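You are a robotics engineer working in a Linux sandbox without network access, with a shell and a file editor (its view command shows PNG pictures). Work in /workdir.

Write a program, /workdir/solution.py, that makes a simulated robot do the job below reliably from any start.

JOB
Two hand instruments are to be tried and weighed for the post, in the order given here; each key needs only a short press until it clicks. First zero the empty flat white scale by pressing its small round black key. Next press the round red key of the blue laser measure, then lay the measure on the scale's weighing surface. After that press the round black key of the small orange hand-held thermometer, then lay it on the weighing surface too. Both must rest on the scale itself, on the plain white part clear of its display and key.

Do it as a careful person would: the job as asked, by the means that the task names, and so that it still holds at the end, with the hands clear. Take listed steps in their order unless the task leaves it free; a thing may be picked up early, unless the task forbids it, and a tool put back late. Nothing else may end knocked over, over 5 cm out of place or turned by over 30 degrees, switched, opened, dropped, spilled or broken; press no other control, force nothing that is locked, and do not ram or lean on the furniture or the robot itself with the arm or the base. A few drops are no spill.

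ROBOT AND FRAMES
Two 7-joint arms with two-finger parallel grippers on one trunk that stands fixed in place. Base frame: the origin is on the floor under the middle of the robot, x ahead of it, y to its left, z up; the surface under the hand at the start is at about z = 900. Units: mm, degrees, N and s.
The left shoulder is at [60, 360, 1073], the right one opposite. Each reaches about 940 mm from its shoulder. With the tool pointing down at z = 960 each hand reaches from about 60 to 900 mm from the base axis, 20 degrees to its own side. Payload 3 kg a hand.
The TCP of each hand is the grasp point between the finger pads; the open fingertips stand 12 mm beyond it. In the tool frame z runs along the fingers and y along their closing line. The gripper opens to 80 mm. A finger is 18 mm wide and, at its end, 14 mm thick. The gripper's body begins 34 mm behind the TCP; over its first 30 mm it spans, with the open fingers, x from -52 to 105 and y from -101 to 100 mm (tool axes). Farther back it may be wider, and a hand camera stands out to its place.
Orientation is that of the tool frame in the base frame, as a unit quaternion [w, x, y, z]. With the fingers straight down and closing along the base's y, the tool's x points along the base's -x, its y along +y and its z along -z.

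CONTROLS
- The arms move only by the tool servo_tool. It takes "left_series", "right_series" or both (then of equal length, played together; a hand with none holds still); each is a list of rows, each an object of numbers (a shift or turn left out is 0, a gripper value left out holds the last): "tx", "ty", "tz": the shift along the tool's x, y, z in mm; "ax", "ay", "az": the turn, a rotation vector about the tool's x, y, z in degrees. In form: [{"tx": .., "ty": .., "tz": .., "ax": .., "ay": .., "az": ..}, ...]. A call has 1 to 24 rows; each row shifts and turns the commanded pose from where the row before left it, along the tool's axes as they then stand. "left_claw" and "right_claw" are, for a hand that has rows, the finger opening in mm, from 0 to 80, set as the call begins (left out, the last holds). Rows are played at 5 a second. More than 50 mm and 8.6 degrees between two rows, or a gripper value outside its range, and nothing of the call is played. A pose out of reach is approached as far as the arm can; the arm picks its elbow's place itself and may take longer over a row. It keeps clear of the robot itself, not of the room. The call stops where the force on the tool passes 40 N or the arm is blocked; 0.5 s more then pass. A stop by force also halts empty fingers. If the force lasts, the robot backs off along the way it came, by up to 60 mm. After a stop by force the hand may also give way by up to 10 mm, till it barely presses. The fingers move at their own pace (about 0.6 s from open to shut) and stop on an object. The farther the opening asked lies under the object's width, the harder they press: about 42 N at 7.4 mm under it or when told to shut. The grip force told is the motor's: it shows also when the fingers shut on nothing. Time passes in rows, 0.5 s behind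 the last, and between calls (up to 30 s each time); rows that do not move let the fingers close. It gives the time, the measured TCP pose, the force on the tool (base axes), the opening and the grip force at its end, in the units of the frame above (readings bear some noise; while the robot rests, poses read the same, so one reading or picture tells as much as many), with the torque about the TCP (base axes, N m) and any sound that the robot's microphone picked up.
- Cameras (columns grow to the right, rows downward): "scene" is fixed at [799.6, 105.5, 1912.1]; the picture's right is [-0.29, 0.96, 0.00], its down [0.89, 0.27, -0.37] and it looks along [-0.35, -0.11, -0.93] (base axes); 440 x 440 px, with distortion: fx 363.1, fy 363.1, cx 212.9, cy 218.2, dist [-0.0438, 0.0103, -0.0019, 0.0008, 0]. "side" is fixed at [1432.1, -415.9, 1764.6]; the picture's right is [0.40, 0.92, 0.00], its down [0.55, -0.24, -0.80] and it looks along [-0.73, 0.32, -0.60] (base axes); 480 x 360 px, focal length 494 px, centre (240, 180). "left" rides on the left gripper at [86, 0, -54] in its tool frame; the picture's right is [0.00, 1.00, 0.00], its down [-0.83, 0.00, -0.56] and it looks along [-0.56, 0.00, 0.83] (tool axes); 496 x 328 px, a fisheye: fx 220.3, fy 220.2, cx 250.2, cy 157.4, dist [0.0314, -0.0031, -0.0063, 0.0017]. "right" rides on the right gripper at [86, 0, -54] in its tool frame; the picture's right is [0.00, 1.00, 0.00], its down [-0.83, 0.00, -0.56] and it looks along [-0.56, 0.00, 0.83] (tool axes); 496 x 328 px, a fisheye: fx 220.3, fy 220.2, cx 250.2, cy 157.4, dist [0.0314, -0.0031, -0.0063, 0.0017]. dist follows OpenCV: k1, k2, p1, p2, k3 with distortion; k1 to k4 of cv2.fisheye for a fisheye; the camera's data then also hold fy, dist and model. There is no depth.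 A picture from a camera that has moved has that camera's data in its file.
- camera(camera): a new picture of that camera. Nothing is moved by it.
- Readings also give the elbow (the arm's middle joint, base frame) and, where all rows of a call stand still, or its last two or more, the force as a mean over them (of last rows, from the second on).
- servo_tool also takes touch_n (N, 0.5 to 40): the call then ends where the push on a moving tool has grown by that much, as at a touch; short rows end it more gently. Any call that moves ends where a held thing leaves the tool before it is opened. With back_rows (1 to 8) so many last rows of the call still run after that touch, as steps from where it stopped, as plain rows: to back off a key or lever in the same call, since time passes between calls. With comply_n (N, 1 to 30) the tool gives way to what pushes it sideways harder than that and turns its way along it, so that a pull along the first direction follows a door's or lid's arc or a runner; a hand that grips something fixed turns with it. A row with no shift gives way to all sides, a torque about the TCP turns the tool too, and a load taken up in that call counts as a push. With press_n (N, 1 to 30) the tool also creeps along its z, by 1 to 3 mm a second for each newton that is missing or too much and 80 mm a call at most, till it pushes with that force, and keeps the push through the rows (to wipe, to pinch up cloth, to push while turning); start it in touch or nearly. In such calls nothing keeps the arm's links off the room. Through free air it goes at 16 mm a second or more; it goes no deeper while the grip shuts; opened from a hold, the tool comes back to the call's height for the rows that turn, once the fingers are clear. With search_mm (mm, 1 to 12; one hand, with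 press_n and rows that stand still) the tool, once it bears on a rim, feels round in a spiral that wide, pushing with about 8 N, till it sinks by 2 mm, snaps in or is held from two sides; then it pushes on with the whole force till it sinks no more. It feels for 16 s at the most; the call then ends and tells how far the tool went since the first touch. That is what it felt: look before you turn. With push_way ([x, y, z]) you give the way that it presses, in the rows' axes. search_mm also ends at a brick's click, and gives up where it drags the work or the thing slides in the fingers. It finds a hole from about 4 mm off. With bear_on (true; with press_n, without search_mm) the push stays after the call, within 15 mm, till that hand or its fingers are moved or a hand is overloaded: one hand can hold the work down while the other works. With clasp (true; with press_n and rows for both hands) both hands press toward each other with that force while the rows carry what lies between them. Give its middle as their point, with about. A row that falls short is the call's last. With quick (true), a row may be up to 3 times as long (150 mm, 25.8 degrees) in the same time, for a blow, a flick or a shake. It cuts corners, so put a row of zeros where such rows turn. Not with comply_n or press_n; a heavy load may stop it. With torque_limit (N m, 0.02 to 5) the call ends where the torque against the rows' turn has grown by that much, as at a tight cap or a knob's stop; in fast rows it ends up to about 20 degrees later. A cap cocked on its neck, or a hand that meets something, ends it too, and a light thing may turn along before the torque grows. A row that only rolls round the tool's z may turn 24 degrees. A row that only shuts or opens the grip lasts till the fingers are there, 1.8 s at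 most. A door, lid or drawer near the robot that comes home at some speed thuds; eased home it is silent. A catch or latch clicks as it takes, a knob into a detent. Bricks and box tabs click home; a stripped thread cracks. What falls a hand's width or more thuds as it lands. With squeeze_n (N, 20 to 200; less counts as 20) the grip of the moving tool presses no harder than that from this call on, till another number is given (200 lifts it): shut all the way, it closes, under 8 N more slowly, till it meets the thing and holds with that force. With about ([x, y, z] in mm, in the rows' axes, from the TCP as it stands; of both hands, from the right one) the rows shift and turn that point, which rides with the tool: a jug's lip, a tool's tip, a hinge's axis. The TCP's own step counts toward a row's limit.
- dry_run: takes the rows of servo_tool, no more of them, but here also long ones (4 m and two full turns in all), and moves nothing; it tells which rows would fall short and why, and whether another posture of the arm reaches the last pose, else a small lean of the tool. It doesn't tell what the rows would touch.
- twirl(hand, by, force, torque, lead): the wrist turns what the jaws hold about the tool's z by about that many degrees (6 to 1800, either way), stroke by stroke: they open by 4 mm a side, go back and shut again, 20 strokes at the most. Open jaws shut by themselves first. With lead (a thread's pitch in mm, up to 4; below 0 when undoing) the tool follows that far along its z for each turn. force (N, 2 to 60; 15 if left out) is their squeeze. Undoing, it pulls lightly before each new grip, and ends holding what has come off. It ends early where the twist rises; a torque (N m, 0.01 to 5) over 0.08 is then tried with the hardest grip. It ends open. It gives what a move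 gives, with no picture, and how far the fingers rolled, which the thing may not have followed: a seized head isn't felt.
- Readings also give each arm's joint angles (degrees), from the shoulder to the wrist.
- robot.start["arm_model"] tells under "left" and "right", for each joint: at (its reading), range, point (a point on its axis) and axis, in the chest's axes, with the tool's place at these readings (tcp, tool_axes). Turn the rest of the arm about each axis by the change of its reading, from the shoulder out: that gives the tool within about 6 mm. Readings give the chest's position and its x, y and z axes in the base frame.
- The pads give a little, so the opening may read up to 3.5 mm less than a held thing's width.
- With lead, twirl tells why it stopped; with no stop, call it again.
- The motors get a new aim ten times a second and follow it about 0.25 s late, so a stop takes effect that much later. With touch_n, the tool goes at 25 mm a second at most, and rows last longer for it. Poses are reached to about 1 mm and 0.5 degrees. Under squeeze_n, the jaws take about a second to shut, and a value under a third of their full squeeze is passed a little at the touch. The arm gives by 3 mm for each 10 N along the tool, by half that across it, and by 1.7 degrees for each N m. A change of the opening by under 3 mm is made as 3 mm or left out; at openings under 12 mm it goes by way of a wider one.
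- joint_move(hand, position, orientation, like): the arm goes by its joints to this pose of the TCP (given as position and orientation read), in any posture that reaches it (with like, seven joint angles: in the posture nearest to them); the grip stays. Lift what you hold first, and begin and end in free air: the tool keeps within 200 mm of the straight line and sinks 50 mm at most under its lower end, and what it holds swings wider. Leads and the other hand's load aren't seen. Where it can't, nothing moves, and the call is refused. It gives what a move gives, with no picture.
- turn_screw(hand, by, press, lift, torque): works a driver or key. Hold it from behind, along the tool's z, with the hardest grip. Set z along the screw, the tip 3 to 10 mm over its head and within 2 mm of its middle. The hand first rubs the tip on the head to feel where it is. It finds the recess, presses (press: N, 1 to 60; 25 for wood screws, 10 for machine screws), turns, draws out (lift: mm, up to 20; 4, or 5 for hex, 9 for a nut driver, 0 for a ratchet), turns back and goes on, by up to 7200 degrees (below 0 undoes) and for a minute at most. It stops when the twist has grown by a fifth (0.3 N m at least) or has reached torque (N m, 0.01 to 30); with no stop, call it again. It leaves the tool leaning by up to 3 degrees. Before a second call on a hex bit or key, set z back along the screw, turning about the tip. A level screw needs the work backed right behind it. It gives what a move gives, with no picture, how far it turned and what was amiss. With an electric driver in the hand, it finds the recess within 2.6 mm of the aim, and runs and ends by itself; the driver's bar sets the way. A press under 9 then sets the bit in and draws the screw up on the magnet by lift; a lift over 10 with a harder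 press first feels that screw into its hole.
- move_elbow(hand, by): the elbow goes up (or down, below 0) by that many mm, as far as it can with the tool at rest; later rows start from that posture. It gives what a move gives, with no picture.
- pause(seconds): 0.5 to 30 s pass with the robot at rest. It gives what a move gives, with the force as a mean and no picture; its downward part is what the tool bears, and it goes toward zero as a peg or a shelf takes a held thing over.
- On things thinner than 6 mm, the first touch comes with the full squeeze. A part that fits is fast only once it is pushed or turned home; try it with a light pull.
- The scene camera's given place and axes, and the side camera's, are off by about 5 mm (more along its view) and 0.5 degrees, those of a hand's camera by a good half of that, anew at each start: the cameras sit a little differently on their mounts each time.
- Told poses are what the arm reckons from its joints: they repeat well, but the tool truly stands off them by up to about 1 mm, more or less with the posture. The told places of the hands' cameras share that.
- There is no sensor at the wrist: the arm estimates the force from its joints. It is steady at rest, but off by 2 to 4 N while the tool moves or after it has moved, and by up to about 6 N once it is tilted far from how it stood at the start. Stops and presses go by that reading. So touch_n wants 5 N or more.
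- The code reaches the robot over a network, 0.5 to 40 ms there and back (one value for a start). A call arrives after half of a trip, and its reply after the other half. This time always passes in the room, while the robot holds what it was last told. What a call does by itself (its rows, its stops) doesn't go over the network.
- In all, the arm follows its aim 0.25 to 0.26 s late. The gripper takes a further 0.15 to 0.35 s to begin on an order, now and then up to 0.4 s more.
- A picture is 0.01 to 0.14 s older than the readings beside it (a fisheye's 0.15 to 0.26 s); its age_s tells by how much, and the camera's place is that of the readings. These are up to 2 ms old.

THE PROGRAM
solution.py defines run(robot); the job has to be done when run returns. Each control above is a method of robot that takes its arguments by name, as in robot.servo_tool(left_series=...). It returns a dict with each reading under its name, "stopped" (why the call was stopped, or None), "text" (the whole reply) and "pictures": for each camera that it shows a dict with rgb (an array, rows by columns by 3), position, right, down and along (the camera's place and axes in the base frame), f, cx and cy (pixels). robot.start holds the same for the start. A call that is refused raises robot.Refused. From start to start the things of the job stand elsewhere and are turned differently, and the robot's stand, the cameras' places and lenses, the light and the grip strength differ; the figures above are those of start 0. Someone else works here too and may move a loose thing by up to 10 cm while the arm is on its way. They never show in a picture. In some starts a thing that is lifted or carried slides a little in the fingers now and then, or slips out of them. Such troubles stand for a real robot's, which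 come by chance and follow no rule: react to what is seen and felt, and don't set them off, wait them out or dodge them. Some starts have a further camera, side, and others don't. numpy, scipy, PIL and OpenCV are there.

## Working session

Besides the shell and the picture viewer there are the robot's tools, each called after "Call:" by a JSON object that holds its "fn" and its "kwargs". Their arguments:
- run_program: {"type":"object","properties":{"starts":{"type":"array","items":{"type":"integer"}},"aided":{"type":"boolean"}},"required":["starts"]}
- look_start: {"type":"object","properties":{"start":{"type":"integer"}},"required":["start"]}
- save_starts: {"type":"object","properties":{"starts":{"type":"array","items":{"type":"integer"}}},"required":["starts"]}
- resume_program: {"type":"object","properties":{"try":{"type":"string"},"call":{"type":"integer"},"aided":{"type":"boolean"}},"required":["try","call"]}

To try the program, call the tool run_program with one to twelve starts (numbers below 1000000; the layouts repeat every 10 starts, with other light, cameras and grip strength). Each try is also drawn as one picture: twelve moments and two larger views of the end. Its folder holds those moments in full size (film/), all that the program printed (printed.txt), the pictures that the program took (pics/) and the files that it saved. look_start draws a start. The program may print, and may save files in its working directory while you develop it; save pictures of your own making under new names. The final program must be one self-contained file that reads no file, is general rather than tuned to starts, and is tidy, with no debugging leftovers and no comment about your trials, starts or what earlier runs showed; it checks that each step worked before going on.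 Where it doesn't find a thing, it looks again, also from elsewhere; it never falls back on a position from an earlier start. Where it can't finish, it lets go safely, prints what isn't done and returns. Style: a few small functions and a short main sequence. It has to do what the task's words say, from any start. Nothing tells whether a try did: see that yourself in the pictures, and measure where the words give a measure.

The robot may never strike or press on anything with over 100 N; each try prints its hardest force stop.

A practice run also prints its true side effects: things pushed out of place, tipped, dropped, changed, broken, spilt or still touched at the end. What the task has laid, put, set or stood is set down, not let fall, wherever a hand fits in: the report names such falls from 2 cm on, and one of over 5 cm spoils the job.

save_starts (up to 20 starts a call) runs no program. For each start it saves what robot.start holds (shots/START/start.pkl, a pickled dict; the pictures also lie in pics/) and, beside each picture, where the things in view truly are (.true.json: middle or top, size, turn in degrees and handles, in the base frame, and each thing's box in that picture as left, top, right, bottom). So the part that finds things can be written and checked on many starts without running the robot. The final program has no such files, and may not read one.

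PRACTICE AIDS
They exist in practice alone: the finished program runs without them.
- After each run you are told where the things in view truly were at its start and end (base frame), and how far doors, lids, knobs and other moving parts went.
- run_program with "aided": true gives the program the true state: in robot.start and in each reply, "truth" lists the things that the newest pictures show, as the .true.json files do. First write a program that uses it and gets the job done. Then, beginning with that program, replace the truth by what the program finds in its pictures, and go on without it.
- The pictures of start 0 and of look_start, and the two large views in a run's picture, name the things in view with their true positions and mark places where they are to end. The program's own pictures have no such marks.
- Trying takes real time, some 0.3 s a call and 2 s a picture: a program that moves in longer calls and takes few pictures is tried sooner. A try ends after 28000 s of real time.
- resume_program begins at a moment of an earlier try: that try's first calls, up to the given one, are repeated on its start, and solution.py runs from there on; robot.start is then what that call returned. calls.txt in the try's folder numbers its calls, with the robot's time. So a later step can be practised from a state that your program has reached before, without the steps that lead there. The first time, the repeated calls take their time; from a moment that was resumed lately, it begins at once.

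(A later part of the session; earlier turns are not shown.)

View /workdir/v/chk.png

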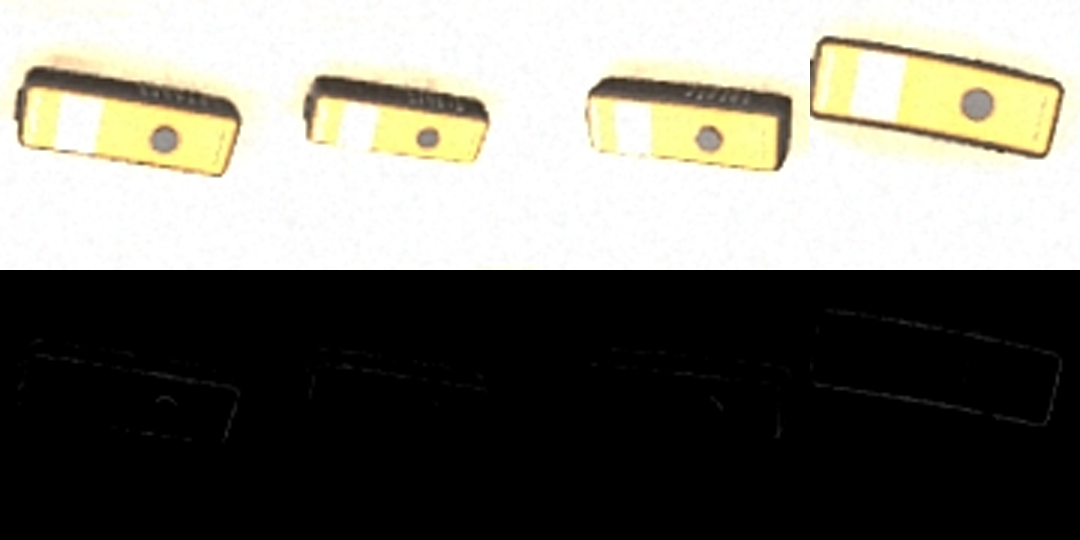

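```bash
cd /workdir && cat core.py
```

```text
"""Zero the scale, then try the laser measure and the thermometer and lay each on the scale.

Things are found in the hand cameras by the outlines of their face, display and key.
A thing's frame has its origin in the middle of its top, x across it, y along it and z up.
Poses are 4x4 matrices; units are mm, degrees and N.
"""
from collections import namedtuple

import cv2
import numpy as np
from numpy.linalg import inv, norm
from scipy.optimize import least_squares
from scipy.spatial.transform import Rotation

# A rounded rectangle, with the height at which its edge shows on the camera's side and opposite.
Outline = namedtuple("Outline", "x y width length radius near_z far_z")
# tint is high on a thing's face and low around it; beyond max_slant, glare may hide the face.
Thing = namedtuple("Thing", "name width length height face display key tint max_slant")
# The edges that agree with a place, as a share of those in view (quality) and of all (support).
Sighting = namedtuple("Sighting", "place quality support")

SCALE = Thing("scale", 170, 220, 18,
              face=Outline(0, 0, 169.6, 219, 20, -4, -0.6),
              display=Outline(0, -86, 60, 24, 0, 0.2, 0.2),
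              key=Outline(55, -86, 18, 18, 9, 0, 2.6),
              tint=lambda r, g, b: b, max_slant=75)
LASER = Thing("laser measure", 50, 115, 29,
              face=Outline(0, 0.1, 40.4, 105.3, 2, -1.8, -1.4),
              display=Outline(0, 28, 36, 22.3, 0, 0.4, 0.4),
              key=Outline(0, -12.2, 18.8, 18.8, 9.4, 0.6, 4.7),
              tint=lambda r, g, b: b - r, max_slant=58)
THERMOMETER = Thing("thermometer", 45, 130, 33,
                    face=Outline(0, 0, 35.6, 122, 2, 0.8, -1.8),
                    display=Outline(0, 29.8, 32.5, 23.7, 0, 0.8, 0.8),
                    key=Outline(0, -20.1, 16.5, 16.5, 8.25, 1.3, 5.2),
                    tint=lambda r, g, b: np.minimum(r - 1.2 * g, 1.5 * (g - b)), max_slant=58)
INSTRUMENTS = LASER, THERMOMETER

BENCH_Z = 900
TRAVEL_Z = 1010             # above it the fingers are clear of all that lies on the bench
VIEWPOINTS = (560, 300, 1220), (470, 260, 1260), (560, 480, 1220), (700, 300, 1220)
AIM_HEIGHT, SURVEY_HEIGHT = 42, 170
KEY_TOUCH = 9               # height of the TCP over a key's resting top as a press ends
GRIP_DEPTH, GRIP_LEEWAY = 10, 16    # of the TCP under an instrument's top, and how far it may fall short
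CARRY_GAP = 14              # between a carried instrument and the top of the scale
LANE_START = 150            # how far beside the scale's middle an instrument is lined up
PLAIN_FROM, PLAIN_TO = -45, 81      # the stretch of the scale's y that the instruments share
SLOT_TOLERANCE = 6
LEAST_LEAN = 7.5            # an instrument with one end on the scale's rim leans by more
WEAK_FIT, GOOD_FIT, SURE_FIT = 0.55, 0.72, 0.85
ROW_KEYS = "tx", "ty", "tz", "ax", "ay", "az"


class Failure(Exception):
    """A step cannot be finished."""


# ---------------------------------------------------------------- geometry

def pose(shift=(0, 0, 0), turn=(0, 0, 0)):
    """The pose given by a shift and a rotation vector."""
    matrix = np.eye(4)
    matrix[:3, :3] = Rotation.from_rotvec(turn, degrees=True).as_matrix()
    matrix[:3, 3] = shift
    return matrix


DOWNWARD = pose(turn=(0, 180, 0))


def transform(frame, points):
    return np.asarray(points, float) @ frame[:3, :3].T + frame[:3, 3]


def raised(frame, height):
    return pose((0, 0, height)) @ frame


def levelled(frame):
    return pose(frame[:3, 3], (0, 0, np.degrees(np.arctan2(frame[1, 0], frame[0, 0]))))


def apart(a, b):
    """How far two poses differ: the largest miss at four points 60 mm from the origin."""
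    points = (60, 0, 0), (-60, 0, 0), (0, 60, 0), (0, -60, 0)
    return norm(transform(a, points) - transform(b, points), axis=1).max()


def inside(outline, x, y):
    dx = abs(x - outline.x) - outline.width / 2 + outline.radius
    dy = abs(y - outline.y) - outline.length / 2 + outline.radius
    return np.hypot(dx.clip(0), dy.clip(0)) <= outline.radius


def on_face(thing, x, y):
    """Which points are on the face of a thing, and not on its display or key."""
    return inside(thing.face, x, y) & ~inside(thing.display, x, y) & ~inside(thing.key, x, y)


def silhouette(outline, eye):
    """Points along an outline as it shows from eye, and their outward normals."""
    half = np.array([outline.width / 2, outline.length / 2, 0])
    if outline.radius >= half[0]:
        angles = np.radians(np.arange(0, 360, 10))
        normals, along = np.c_[np.cos(angles), np.sin(angles), 0 * angles], 0
    else:
        normals = np.repeat([(1, 0, 0), (0, 1, 0), (-1, 0, 0), (0, -1, 0)], 12, axis=0)
        along = np.cross((0, 0, 1), normals) * np.tile(np.linspace(-0.85, 0.85, 12), 4)[:, None]
    points = normals * half + along * (half - outline.radius) + (outline.x, outline.y, 0)
    points[:, 2] = np.where(((eye - points) * normals).sum(1) > 0, outline.near_z, outline.far_z)
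    return points, normals


# ------------------------------------------------------------------ vision

class View:
    """A fisheye picture, tinted for one thing, with the boxes (pose, size) that block its sight."""

    def __init__(self, thing, picture, depth_error, blocks):
        self.thing, self.camera, self.blocks = thing, picture, blocks
        self.image = thing.tint(*picture["rgb"].astype(np.float32).transpose(2, 0, 1)).clip(0)
        self.axes = np.array([picture["right"], picture["down"], picture["along"]], float)
        self.eye = picture["position"] + depth_error * self.axes[2]
        self.centre = np.array([picture["cx"], picture["cy"]])

    def project(self, points):
        rays = (points - self.eye) @ self.axes.T
        off_axis = norm(rays[..., :2], axis=-1, keepdims=True) + 1e-9
        angle = np.arctan2(off_axis, rays[..., 2:])
        radius = angle * np.polyval([*self.camera["dist"][3::-1], 1], angle ** 2)
        return rays[..., :2] / off_axis * radius * (self.camera["f"], self.camera["fy"]) + self.centre

    def sample(self, pixels):
        return cv2.remap(self.image, pixels.astype(np.float32), None, cv2.INTER_LINEAR)

    def shows(self, points):
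        """Which points are in the picture, seen steeply enough, and not behind a block."""
        pixels, rays = self.project(points), self.eye - points
        shown = ((pixels > 4) & (pixels < np.subtract(self.image.shape[::-1], 5))).all(1)
        shown &= norm(pixels - self.centre, axis=1) < 0.48 * self.image.shape[1]
        shown &= rays[:, 2] > norm(rays, axis=1) * np.cos(np.radians(self.thing.max_slant))
        for middle, size in self.blocks:
            start, ends = transform(inv(middle), self.eye), transform(inv(middle), points)
            crossings = (np.outer((-0.5, 0.5), size)[:, None] - start) / (ends - start + 1e-9)
            shown &= crossings.min(0).max(1).clip(0) > crossings.max(0).min(1).clip(None, 1)
        return shown


def rough_places(view, top_z, mm=3):
    """The places at which a top view of the level top_z looks most like the thing."""
    middle = view.eye + view.axes[2] * (top_z - view.eye[2]) / view.axes[2, 2]
    x, y = np.mgrid[-450:450:mm, -450:450:mm] + middle[:2, None, None]
    top = view.sample(view.project(np.dstack([x, y, np.full(x.shape, top_z)])))
    reach = int(np.hypot(view.thing.width, view.thing.length) / 2 / mm) + 3
    a, b = np.mgrid[-reach:reach + 1, -reach:reach + 1] * mm
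    scores, yaws = np.zeros(top.shape), np.zeros(top.shape)
    for yaw in range(0, 360, 6):
        cos, sin = np.cos(np.radians(yaw)), np.sin(np.radians(yaw))
        face = on_face(view.thing, cos * a + sin * b, cos * b - sin * a).astype(np.uint8)
        rim = cv2.morphologyEx(face, cv2.MORPH_GRADIENT, np.ones((5, 5))) > 0
        pattern, mean = (face - face[rim].mean()) * rim, rim / rim.sum()
        variance = (cv2.filter2D(top * top, -1, mean) - cv2.filter2D(top, -1, mean) ** 2).clip(0)
        score = cv2.filter2D(top, -1, pattern / norm(pattern)) / np.sqrt((variance + 25) * rim.sum())
        yaws[score > scores] = yaw
        scores = np.maximum(scores, score)
    places = []
    for _ in range(4):
        peak = np.unravel_index(scores.argmax(), scores.shape)
        scores[np.hypot(x - x[peak], y - y[peak]) < 20] = 0
        places += [pose((x[peak], y[peak], top_z), (0, 0, yaws[peak] + flip)) for flip in (0, 180)]
    return places


def face_edges(thing, eye):
    """Points on the edges of a thing's face, and the normals that lead off the face there."""
    points, normals = zip(*(silhouette(outline, eye) for outline in (thing.face, thing.display, thing.key)))
    points, normals = np.vstack(points), np.vstack([normals[0], -normals[1], -normals[2]])
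    broad = on_face(thing, *(points - 3 * normals).T[:2])
    return points[broad], normals[broad]


def match_edges(view, place, points, normals, reach):
    """Seek each edge within reach: give its pixel and normal, whether it is there, and its leeway."""
    pixels, outside, ahead = (view.project(transform(place, points + step))
                              for step in (0, normals, np.cross((0, 0, 1), normals)))
    across = (ahead - pixels)[:, ::-1] * (1, -1)
    across /= norm(across, axis=1, keepdims=True)
    per_mm = ((outside - pixels) * across).sum(1, keepdims=True)
    across, per_mm = across * np.sign(per_mm), abs(per_mm)
    steps, blur = np.linspace(-1, 1, 41), 1 + 0.2 * per_mm
    offsets = steps * np.maximum(reach * per_mm, 2.5)
    bright, dark, beyond = (view.sample(pixels[:, None] + across[:, None] * (offsets + shift)[..., None])
                            for shift in (-blur, blur, blur + 2.5 * per_mm))
    drop = bright - np.maximum(dark, beyond)        # thin lettering makes no edge
    at = np.arange(len(points)), (drop * (1 - 0.4 * steps ** 2)).argmax(1)
    found = (drop[at] > np.maximum(0.1 * bright[at], 4)) & (abs(steps[at[1]]) < 1)
    return pixels + across * offsets[at][:, None], across, found, 0.8 + 0.6 * per_mm[:, 0]


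def fit(view, place, least_shown, flat=True):
    """Refine a place on the picture's edges, of which at least a given share has to be in view."""
    place, freedoms = (levelled(place), np.eye(6)[[0, 1, 2, 5]]) if flat else (place, np.eye(6))
    points, normals = face_edges(view.thing, transform(inv(place), view.eye))
    for reach in (8, 8, 5, 3, 2):
        shown = view.shows(transform(place, points))
        if shown.mean() < least_shown:
            return Sighting(place, 0, 0)
        edges, across, found, leeway = match_edges(view, place, points, normals, reach)

        def moved(change):
            return place @ pose(*(change @ freedoms).reshape(2, 3))

        def misses(change):
            return ((view.project(transform(moved(change), points)) - edges) * across).sum(1)

        solution = least_squares(lambda change: np.r_[misses(change)[shown & found], 0.1 * change],
                                 np.zeros(len(freedoms)), loss="cauchy", f_scale=0.35 * reach, max_nfev=15)
        agree = found & (abs(misses(solution.x)) < leeway)
        place = moved(solution.x)
    if place[2, 3] - view.thing.height < BENCH_Z - 20:      # nothing lies sunk into the bench
        return Sighting(place, 0, 0)
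    return Sighting(place, agree[shown].mean(), (agree & shown).mean())


def best(sightings):
    return max(sightings, key=lambda sighting: sighting.quality * sighting.support)


def best_fit(view, guesses, least_shown):
    """The best fit from these guesses; the thing counts as flat unless a marked tilt fits surely."""
    flat = best(fit(view, guess, least_shown) for guess in guesses)
    tilted = best(fit(view, guess, least_shown, flat=False) for guess in guesses)
    leans = tilted.place[2, 2] < np.cos(np.radians(LEAST_LEAN))
    return tilted if leans and tilted.quality >= max(flat.quality, SURE_FIT) else flat


def detect(view, expected=None):
    """The credible sightings of a thing: where it is expected, else anywhere on bench or scale."""
    nearby = Sighting(None, 0, 0) if expected is None else best_fit(view, [expected], 0.25)
    sightings = [nearby] if nearby.quality >= WEAK_FIT else []
    if nearby.quality < SURE_FIT:
        for support in (0,) if view.thing is SCALE else (0, SCALE.height):
            anywhere = best_fit(view, rough_places(view, BENCH_Z + support + view.thing.height), 0.55)
            if anywhere.quality >= GOOD_FIT:
                sightings.append(anywhere)
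    return sightings


# ------------------------------------------------------------------- hands

class Hand:
    """One arm with its gripper and camera; side is 1 for the left one and -1 for the right."""

    def __init__(self, robot, name, side):
        self.robot, self.name, self.side = robot, name, side
        self.depth_error = 0.0      # how much farther along its view the camera sits than is told
        self.read(robot.start)

    def read(self, reply):
        turn = Rotation.from_quat(np.roll(reply[self.name + "_orientation"], -1))
        self.tool = pose(reply[self.name + "_position"], turn.as_rotvec(degrees=True))
        self.opening = reply[self.name + "_opening"]
        self.holding = self.opening > 5 and reply[self.name + "_gripper_force"] > 10

    def view(self, thing, blocks):
        """A new picture for a look at a thing, which the gripper and further blocks may hide."""
        parts = [((0, 0, -48), (50, 210, 34))]
        for side in (-1, 1):
            parts += [((0, side * (self.opening / 2 + 8), -2), (21, 19, 31)),
                      ((0, side * (self.opening / 2 + 18), -20), (24, 36, 28))]
        gripper = [(self.tool @ pose(middle), size) for middle, size in parts]
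        picture = self.robot.camera(camera=self.name)["pictures"][self.name]
        return View(thing, picture, self.depth_error, blocks + gripper)

    def ease(self, tool):
        """How well a pose of the tool suits the wrist, with a slight liking for the present one."""
        return tool[:3, 0] @ (np.array([-1, self.side, 0]) + 0.3 * self.tool[:3, 0])

    def pose_at(self, spot):
        """The pose of the tool that points down at a spot and closes along the spot's x."""
        return max((spot @ pose(turn=(0, 0, yaw)) @ DOWNWARD for yaw in (90, -90)), key=self.ease)

    def servo(self, rows, claw=None, **options):
        options[self.name + "_series"] = [dict(zip(ROW_KEYS, map(float, row))) for row in rows]
        if claw is not None:
            options[self.name + "_claw"] = float(claw)
        reply = self.robot.servo_tool(**options)
        self.read(reply)
        return reply

    def move(self, target, step=45, **options):
        """Go straight to a pose, step mm a row; tell whether nothing stopped the hand."""
        change = inv(self.tool) @ target
        shift, turn = change[:3, 3], Rotation.from_matrix(change[:3, :3]).as_rotvec(degrees=True)
        count = int(max(norm(shift) / step, norm(turn) / 8)) + 1
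        rows = [np.r_[transform(pose(turn=-turn * i / count), shift), turn] / count for i in range(count)]
        return not any(self.servo(rows[i:i + 24], **options)["stopped"] for i in range(0, count, 24))

    def travel(self, target, claw):
        """Go to a pose with empty fingers; unless it is close by, rise first and come from above."""
        legs = [(target, 45, claw)]
        if apart(self.tool, target) > 15:
            up, across = (raised(frame, max(TRAVEL_Z - frame[2, 3], 0)) for frame in (self.tool, target))
            legs = [(up, 20, None), (across, 45, claw), (target, 20, claw)]
        for stop, step, opening in legs:
            there = apart(self.tool, stop) < 2 and (opening is None or abs(self.opening - opening) < 3)
            if not there and not self.move(stop, step, claw=opening):
                raise Failure(f"the {self.name} hand was stopped on its way")

    def withdraw(self, viewpoint=VIEWPOINTS[0]):
        self.travel(pose(np.multiply(viewpoint, (1, self.side, 1))) @ DOWNWARD, claw=80)

    def click(self, key, force):
        """Press a key briefly; tell whether it clicked. A clean touch also gauges the camera's depth."""
        self.move(raised(key, 24), step=10)
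        stroke = [(0, 0, 1.6)] * 22 + [(0, 0, -10)] * 2
        text = self.servo(stroke, touch_n=force, back_rows=2)["text"]
        if "click" in text and "a touch" in text:
            seen_too_high = key[2, 3] - (self.tool[2, 3] - 20 - KEY_TOUCH)
            self.depth_error = np.clip(self.depth_error + seen_too_high, -12, 12)
        return "click" in text

    def set_fingers(self, opening):
        self.servo([(0, 0, 0)] * 4, claw=opening)

    def set_down(self):
        """Lower whatever the fingers hold until it bears, and open them wider than an instrument."""
        opening = np.clip(self.opening + 10, 60, 80)
        if self.holding:
            self.move(raised(self.tool, -48), step=1.5, touch_n=6)
        self.set_fingers(opening)


# --------------------------------------------------------------------- job

class Job:
    """The two hands, the one at work, where each thing was last seen, and the slots on the scale."""

    def __init__(self, robot):
        self.hands = Hand(robot, "left", 1), Hand(robot, "right", -1)
        self.hand = self.hands[0]
        self.places, self.slot_y = {}, {}

    def view(self, hand, thing):
        return hand.view(thing, [(place @ pose((0, 0, -other.height / 2)),
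                                  (other.width + 4, other.length + 4, other.height + 4))
                                 for other, place in self.places.items() if other not in (thing, SCALE)])

    def see(self, thing, hand=None):
        """Look at a thing from where a hand is, as a rule the working one; tell whether it was seen."""
        sightings = detect(self.view(hand or self.hand, thing), self.places[thing])
        if sightings:
            self.places[thing] = best(sightings).place
        return bool(sightings)

    def search(self, thing):
        """Draw both hands back and look for a thing, from one viewpoint after another."""
        for viewpoint in VIEWPOINTS:
            for hand in self.hands:
                hand.withdraw(viewpoint)
            sightings = [sighting for hand in self.hands for sighting in detect(self.view(hand, thing))]
            if sightings:
                self.places[thing] = best(sightings).place
                return
        raise Failure(f"the {thing.name} is nowhere to be seen")

    def turn_to(self, thing):
        """Find a thing and give the work to the hand on its side."""
        self.search(thing)
        key_y = transform(self.places[thing], (thing.key.x, thing.key.y, 0))[1]
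        self.hand = max(self.hands, key=lambda hand: hand.side * key_y)

    def hover(self, thing, spot, height, claw):
        """Follow a thing until the hand is seen to be over a spot on it; give its pose at the spot."""
        target = self.hand.pose_at(self.places[thing] @ spot)
        for _ in range(8):
            self.hand.travel(raised(target, height), claw)
            if not self.see(thing):
                self.search(thing)
            aimed, target = target, self.hand.pose_at(self.places[thing] @ spot)
            if apart(aimed, target) < height / 10 and apart(self.hand.tool, raised(target, height)) < 15:
                return target
        raise Failure(f"the {self.hand.name} hand cannot get over the {thing.name}")

    def press_key(self, thing):
        self.turn_to(thing)
        for force in (8, 8, 12, 18):
            key = self.hover(thing, pose((thing.key.x, thing.key.y, thing.key.far_z)), AIM_HEIGHT, claw=0)
            if self.hand.click(key, force):
                return
            print(f"No click came from the key of the {thing.name}.")
        raise Failure(f"the key of the {thing.name} does not click")

    def survey_scale(self):
        self.hover(SCALE, pose(turn=(0, 0, 90)), SURVEY_HEIGHT, claw=80)

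    def share_slots(self, first):
        """Give each instrument a crosswise slot; the far one goes to the hand that is nearer to it."""
        second, = set(INSTRUMENTS) - {first}
        near, far = (second, first) if self.hand.side * self.places[SCALE][1, 3] > 0 else (first, second)
        self.slot_y = {near: PLAIN_FROM + near.width / 2, far: PLAIN_TO - far.width / 2}

    def slots(self, thing, height):
        """An instrument's two ways to lie in its slot, in the scale's frame, with its top at a height."""
        return [pose((0, self.slot_y[thing], height), (0, 0, yaw)) for yaw in (90, -90)]

    def pick(self, thing):
        """Grip an instrument at its middle; if a finger meets something, less deep or nearer an end."""
        for along in (0, 25, -25):
            grip = self.hover(thing, pose((0, along, -GRIP_DEPTH)), AIM_HEIGHT, claw=thing.width + 16)
            if not self.hand.move(grip, step=3, touch_n=8):
                self.hand.move(raised(self.hand.tool, 2))
            if apart(self.hand.tool, grip) < GRIP_LEEWAY:
                self.hand.set_fingers(0)
                return abs(self.hand.opening - thing.width) < 4
        return False

    def bring(self, thing, goal):
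        """Move the held instrument to a pose in the scale's frame; tell whether it is still held."""
        sighting = best_fit(self.view(self.hand, thing), [self.places[thing]], 0.12)
        place = sighting.place if sighting.quality >= GOOD_FIT else self.places[thing]
        held = inv(self.hand.tool) @ place
        arrived = self.hand.move(self.places[SCALE] @ goal @ inv(held), step=20)
        self.places[thing] = self.hand.tool @ held
        return arrived and self.hand.holding

    def recheck_scale(self):
        """See whether the scale has been moved; if not, its place from the survey is the more exact."""
        surveyed = self.places[SCALE]
        if not self.see(SCALE):
            self.see(SCALE, next(hand for hand in self.hands if hand is not self.hand))
        if apart(surveyed, self.places[SCALE]) < 15:
            self.places[SCALE] = surveyed

    def carry(self, thing):
        """Lift the held instrument, line it up beside the scale and take it to just over its slot."""
        scale, place, height = self.places[SCALE], self.places[thing], CARRY_GAP + thing.height
        start = levelled(inv(scale) @ place)
        over = max(self.slots(thing, height),
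                   key=lambda slot: self.hand.ease(scale @ slot @ inv(place) @ self.hand.tool))
        beside = pose((np.clip(1.5 * start[0, 3], -LANE_START, LANE_START), 0, 0)) @ over
        if all(self.bring(thing, goal) for goal in (raised(start, height - start[2, 3]), beside, over)):
            self.recheck_scale()
            self.bring(thing, over)

    def rests_in_slot(self, thing):
        """Look from above whether an instrument lies flat in its slot."""
        self.survey_scale()
        if not self.see(thing):
            return False
        place = inv(self.places[SCALE]) @ self.places[thing]
        miss = min(apart(place, slot) for slot in self.slots(thing, place[2, 3]))
        return miss < SLOT_TOLERANCE and abs(place[2, 3] - thing.height) < 10

    def lay(self, thing):
        self.survey_scale()
        if not self.slot_y:
            self.share_slots(thing)
        for _ in range(8):
            if self.pick(thing):
                self.carry(thing)
                if not self.hand.holding:
                    print(f"The {thing.name} has slipped from the fingers.")
            self.hand.set_down()
            if self.rests_in_slot(thing):
                return
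            print(f"The {thing.name} is not in its slot yet.")
        raise Failure(f"the {thing.name} does not come to rest in its slot")

    def confirm(self, thing):
        """See that an instrument still lies well, and lay it anew if it does not."""
        if not self.rests_in_slot(thing):
            self.turn_to(thing)
            self.lay(thing)

    def clear_hands(self):
        for hand in self.hands:
            try:
                hand.set_down()
                hand.withdraw()
            except (Failure, hand.robot.Refused) as trouble:
                print(f"The {hand.name} hand is not drawn back: {trouble}.")


def run(robot):
    job = Job(robot)
    steps = [(job.press_key, SCALE),
             (job.press_key, LASER), (job.lay, LASER),
             (job.press_key, THERMOMETER), (job.lay, THERMOMETER),
             (job.confirm, LASER), (job.confirm, THERMOMETER)]
    try:
        while steps:
            action, thing = steps[0]
            action(thing)
            steps.pop(0)
        print("Done: the scale is zeroed, and both instruments are tried and rest on it.")
    except (Failure, robot.Refused) as trouble:
        undone = ", ".join(f"{action.__name__} ({thing.name})" for action, thing in steps)
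        print(f"Stopped, since {trouble}. Not done: {undone}.")
    job.clear_hands()
```

```bash
cd /workdir && ls && cat chk.py && cat ev4.py && ls runs | tail -30 && ls shots | head -50
```

```text
aided1.py
calib.py
calib2.py
camerr.pkl
chk.py
core.py
core_v1.py
core_v2.py
core_v3.py
data.py
drop.py
ev.pkl
ev.py
ev2.pkl
ev2.py
ev3.py
ev4.pkl
ev4.py
geo.py
hook.py
mont.py
mont2.py
pics
pr.py
quiet.py
runs
shots
showlog.py
solution.py
start0
summ.py
t1.py
t2.py
t3.pkl
t3.py
t4.py
t5.py
t6.py
v
vis.py
import glob,cv2,json,numpy as np,core as c
np.set_printoptions(precision=0,suppress=True)
F=sorted(glob.glob('runs/017_start3655/pics/*_left.png'))[-4:]
rows=[]
for f in F:
    bgr=cv2.imread(f); p=json.load(open(f[:-3]+'json')); p['rgb']=bgr[...,::-1]; p['position']=np.array(p['position'])
    v=c.View(c.THERMOMETER,p,0,[]); G=c.pose((623,328,933),(0,0,170))
    s=c.fit(v,G,.55); R=c.rough_places(v,933); b=c.best_fit(v,R,.55)
    u=v.project(G[:3,3]).astype(int)
    print(f[-12:],p['position'],'from truth %.2f'%s.quality,'rough',[r[:2,3] for r in R[::2]],'best %.2f'%b.quality,b.place[:3,3],'rgb',p['rgb'][tuple(v.project(c.transform(G,(0,-45,0))).astype(int)[::-1])])
    x0,y0=max(u[0]-45,0),max(u[1]-45,0)
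    crop=cv2.resize(bgr[y0:y0+90,x0:x0+90],(270,270),interpolation=cv2.INTER_CUBIC)
    t=cv2.resize((v.image[y0:y0+90,x0:x0+90]*3).clip(0,255).astype(np.uint8),(270,270),interpolation=cv2.INTER_CUBIC)
    rows.append(np.vstack([crop,cv2.cvtColor(t,cv2.COLOR_GRAY2BGR)]))
cv2.imwrite('v/chk.png',np.hstack(rows))
import pickle,glob,sys,numpy as np
from multiprocessing import Pool
import core as c
NM={'scale':'grout scale','laser measure':'laser measure','thermometer':'infrared thermometer'}
TH={t.name:t for t in (c.SCALE,c.LASER,c.THERMOMETER)}
def tilt(p): return np.degrees(np.arccos(min(1,p[2,2])))
def one(f):
    out=[]
    for name,hand,pic,de,blocks,exp,T,tool,op,now in pickle.load(open(f,'rb')):
        if NM[name] not in T: continue
        th=TH[name]; v=c.View(th,pic,de,blocks); t=T[NM[name]]
        far=v.eye[2]>1200
        if not far: continue
        for sup in (0,) if th is c.SCALE else (0,18):
            G=c.rough_places(v,900+sup+th.height)
            a=c.best(c.fit(v,g,.55) for g in G); b=c.best(c.fit(v,g,.55,flat=False) for g in G)
            top=np.array([*t['centre'][:2],t['centre'][2]+th.height/2])
            out.append((f[5:-8],now,name,t['tilt'],a.quality,a.place[:3,3]-top,b.quality,b.place[:3,3]-top,tilt(b.place)))
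    return out
if __name__=='__main__':
    R=sum(Pool(2).map(one,sorted(glob.glob('runs/00[789]*/log.pkl')+glob.glob('runs/01*/log.pkl'))),[])
    pickle.dump(R,open('ev4.pkl','wb'))
    np.set_printoptions(precision=0,suppress=True)
    A=[r for r in R if r[4]>=.72]
    print(len(R),len(A),'flat z err pct',np.percentile([r[5][2] for r in A],[0,1,50,99,100]),'xy max',max(np.hypot(*r[5][:2]) for r in A))
    for r in R:
        if r[6]>=max(.85,r[4]) and r[8]>7.5: print(r[0],r[1],r[2][:5],'true tilt',r[3],'flat %.2f'%r[4],r[5],'tilted %.2f'%r[6],r[7],round(r[8]))
010_start121
010_start126
010_start128
010_start129
011_start114
012_start121
013_start2000
013_start2011
013_start2022
013_start2033
013_start2044
013_start2055
013_start2066
013_start2077
013_start2088
013_start2099
014_start2022
014_start2099
015_start2099
016_start121
017_start3100
017_start3211
017_start3322
017_start3433
017_start3544
017_start3655
017_start3766
017_start3877
017_start3988
017_start4099
0
1
10
11
12
13
14
15
16
17
18
19
2
3
4
5
6
7
8
9
```

Call:
{"fn": "save_starts", "kwargs": {"starts": [3655,7000,7001,7002,7003,7004,7005,7006,7007,7008,7009,7010,7011,7012,7013,7014,7015,7016,7017,7018]}}

```text
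shots/3655: start.pkl, pics/000_scene.true.json, pics/000_right.true.json, pics/000_left.true.json, pics/000_side.true.json
shots/7000: start.pkl, pics/000_scene.true.json, pics/000_right.true.json, pics/000_left.true.json, pics/000_side.true.json
shots/7001: start.pkl, pics/000_scene.true.json, pics/000_right.true.json, pics/000_left.true.json, pics/000_side.true.json
shots/7002: start.pkl, pics/000_scene.true.json, pics/000_right.true.json, pics/000_left.true.json, pics/000_side.true.json
shots/7003: start.pkl, pics/000_scene.true.json, pics/000_right.true.json, pics/000_left.true.json, pics/000_side.true.json
shots/7004: start.pkl, pics/000_scene.true.json, pics/000_right.true.json, pics/000_left.true.json, pics/000_side.true.json
shots/7005: start.pkl, pics/000_scene.true.json, pics/000_right.true.json, pics/000_left.true.json, pics/000_side.true.json
shots/7006: start.pkl, pics/000_scene.true.json, pics/000_right.true.json, pics/000_left.true.json, pics/000_side.true.json
shots/7007: start.pkl, pics/000_scene.true.json, pics/000_right.true.json, pics/000_left.true.json, pics/000_side.true.json
shots/7008: start.pkl, pics/000_scene.true.json, pics/000_right.true.json, pics/000_left.true.json, pics/000_side.true.json
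shots/7009: start.pkl, pics/000_scene.true.json, pics/000_right.true.json, pics/000_left.true.json, pics/000_side.true.json
shots/7010: start.pkl, pics/000_scene.true.json, pics/000_right.true.json, pics/000_left.true.json, pics/000_side.true.json
shots/7011: start.pkl, pics/000_scene.true.json, pics/000_right.true.json, pics/000_left.true.json, pics/000_side.true.json
shots/7012: start.pkl, pics/000_scene.true.json, pics/000_right.true.json, pics/000_left.true.json, pics/000_side.true.json
shots/7013: start.pkl, pics/000_scene.true.json, pics/000_right.true.json, pics/000_left.true.json, pics/000_side.true.json
shots/7014: start.pkl, pics/000_scene.true.json, pics/000_right.true.json, pics/000_left.true.json, pics/000_side.true.json
shots/7015: start.pkl, pics/000_scene.true.json, pics/000_right.true.json, pics/000_left.true.json, pics/000_side.true.json
shots/7016: start.pkl, pics/000_scene.true.json, pics/000_right.true.json, pics/000_left.true.json, pics/000_side.true.json
shots/7017: start.pkl, pics/000_scene.true.json, pics/000_right.true.json, pics/000_left.true.json, pics/000_side.true.json
shots/7018: start.pkl, pics/000_scene.true.json, pics/000_right.true.json, pics/000_left.true.json, pics/000_side.true.json
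```

```bash
cd /workdir && ls runs/017_start3655/pics | head -100 && cat runs/017_start3655/printed.txt && cat hook.py
```

```text
000_left.json
000_left.png
000_right.json
000_right.png
000_scene.json
000_scene.png
000_side.json
000_side.png
004_left.json
004_left.png
005_right.json
005_right.png
010_right.json
010_right.png
016_left.json
016_left.png
017_right.json
017_right.png
022_right.json
022_right.png
028_right.json
028_right.png
032_right.json
032_right.png
036_right.json
036_right.png
038_right.json
038_right.png
040_right.json
040_right.png
043_right.json
043_right.png
044_right.json
044_right.png
051_right.json
051_right.png
052_right.json
052_right.png
055_left.json
055_left.png
056_right.json
056_right.png
060_left.json
060_left.png
061_right.json
061_right.png
065_left.json
065_left.png
066_right.json
066_right.png
073_left.json
073_left.png
074_right.json
074_right.png
Stopped, since the thermometer is nowhere to be seen. Not done: press_key (thermometer), lay (thermometer), confirm (laser measure), confirm (thermometer).


# ---- development hooks
import pickle, re, io
_LOG=[]; _T={}; _NOW=[0]; _buf=io.StringIO(); _print=print
def print(*a): _print(*a,file=_buf)
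_NAMES={SCALE:'grout scale',LASER:'laser measure',THERMOMETER:'infrared thermometer'}
np.set_printoptions(precision=1,suppress=True,linewidth=200)
_servo=Hand.servo
def servo(self,rows,claw=None,**o):
    r=_servo(self,rows,claw,**o); _NOW[0]=r['time_s']
    ex=[l for l in r['text'].split('\n') if not re.match('left|right|chest|time',l)]
    if ex or r['stopped']: print(r['time_s'],self.name,self.tool[:3,3],self.opening,[e[:90] for e in ex])
    return r
Hand.servo=servo
_init=Job.__init__
def init(self,robot):
    class R:
        Refused=robot.Refused; start=robot.start
        def servo_tool(s,**k): return robot.servo_tool(**k)
        def camera(s,**k):
            r=robot.camera(**k)
            for x in r.get('truth') or []: _T[x['name']]=x
            return r
    _init(self,R())
Job.__init__=init
def _tell(view,s,tag=''):
    t=_T.get(_NAMES[view.thing]); msg=''
    if s and t:
        G=pose((*t['centre'][:2],t['foot_top_z'][1]),(0,0,t['yaw']))
        msg=f"err {s.place[:3,3]-G[:3,3]} {Rotation.from_matrix((inv(G)@s.place)[:3,:3]).as_rotvec(degrees=True)} true {t['centre']} {t['yaw']} {t['tilt']}"
    elif s: msg=f"at {s.place[:3,3]} yaw {np.degrees(np.arctan2(s.place[1,0],s.place[0,0])):.1f} tilt {np.degrees(np.arccos(min(1,s.place[2,2]))):.0f}"
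    print(' ',_NOW[0],view.thing.name[:5],tag,view.eye.round(),'%.2f'%s.quality if s else None,msg)
_detect=detect
def detect(view,expected=None):
    S=_detect(view,expected); _tell(view,best(S) if S else None); return S
_best_fit=best_fit
def best_fit(view,guesses,least):
    s=_best_fit(view,guesses,least)
    if least<.2: _tell(view,s,'held')
    return s
_view=Job.view
def view(self,hand,thing):
    v=_view(self,hand,thing)
    _LOG.append((thing.name,hand.name,v.camera,hand.depth_error,v.blocks,self.places.get(thing),dict(_T),hand.tool,hand.opening,_NOW[0]))
    return v
Job.view=view
_pick=Job.pick; _N=[0]
def pick(self,thing): _N[0]+=1; print('pick',thing.name); return _pick(self,thing)
Job.pick=pick
_run=run
def run(robot):
    try: _run(robot)
    finally:
        pickle.dump(_LOG,open('log.pkl','wb')); open("out.txt","w").write(_buf.getvalue()); _print('picks',_N[0],_buf.getvalue().splitlines()[-1])
```

```bash
cd /workdir && cat > mont3.py <<'E'
import sys,cv2,numpy as np
out=sys.argv[1]; cols=int(sys.argv[2]); w=int(sys.argv[3]); F=sys.argv[4:]
T=[]
for f in F:
    im=cv2.imread(f); h=int(w*328/496); im=cv2.resize(im,(w,h),interpolation=cv2.INTER_AREA)
    cv2.putText(im,f.split('/')[1][-9:]+' '+f.split('/')[-1][:-4],(3,12),0,.4,(0,0,255),1); T.append(im)
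while len(T)%cols: T.append(T[0]*0)
cv2.imwrite(out,np.vstack([np.hstack(T[i:i+cols]) for i in range(0,len(T),cols)]))
E
R=runs/017_start3655/pics; python mont3.py v/m.png 3 496 $R/000_scene.png $R/000_side.png $R/004_left.png $R/005_right.png $R/055_left.png $R/056_right.png $R/060_left.png $R/065_left.png $R/073_left.png
python mont3.py v/m2.png 6 280 $(for s in $(seq 7000 7017); do echo shots/$s/pics/000_left.png shots/$s/pics/000_right.png; done)
```

```text
(no output)
```

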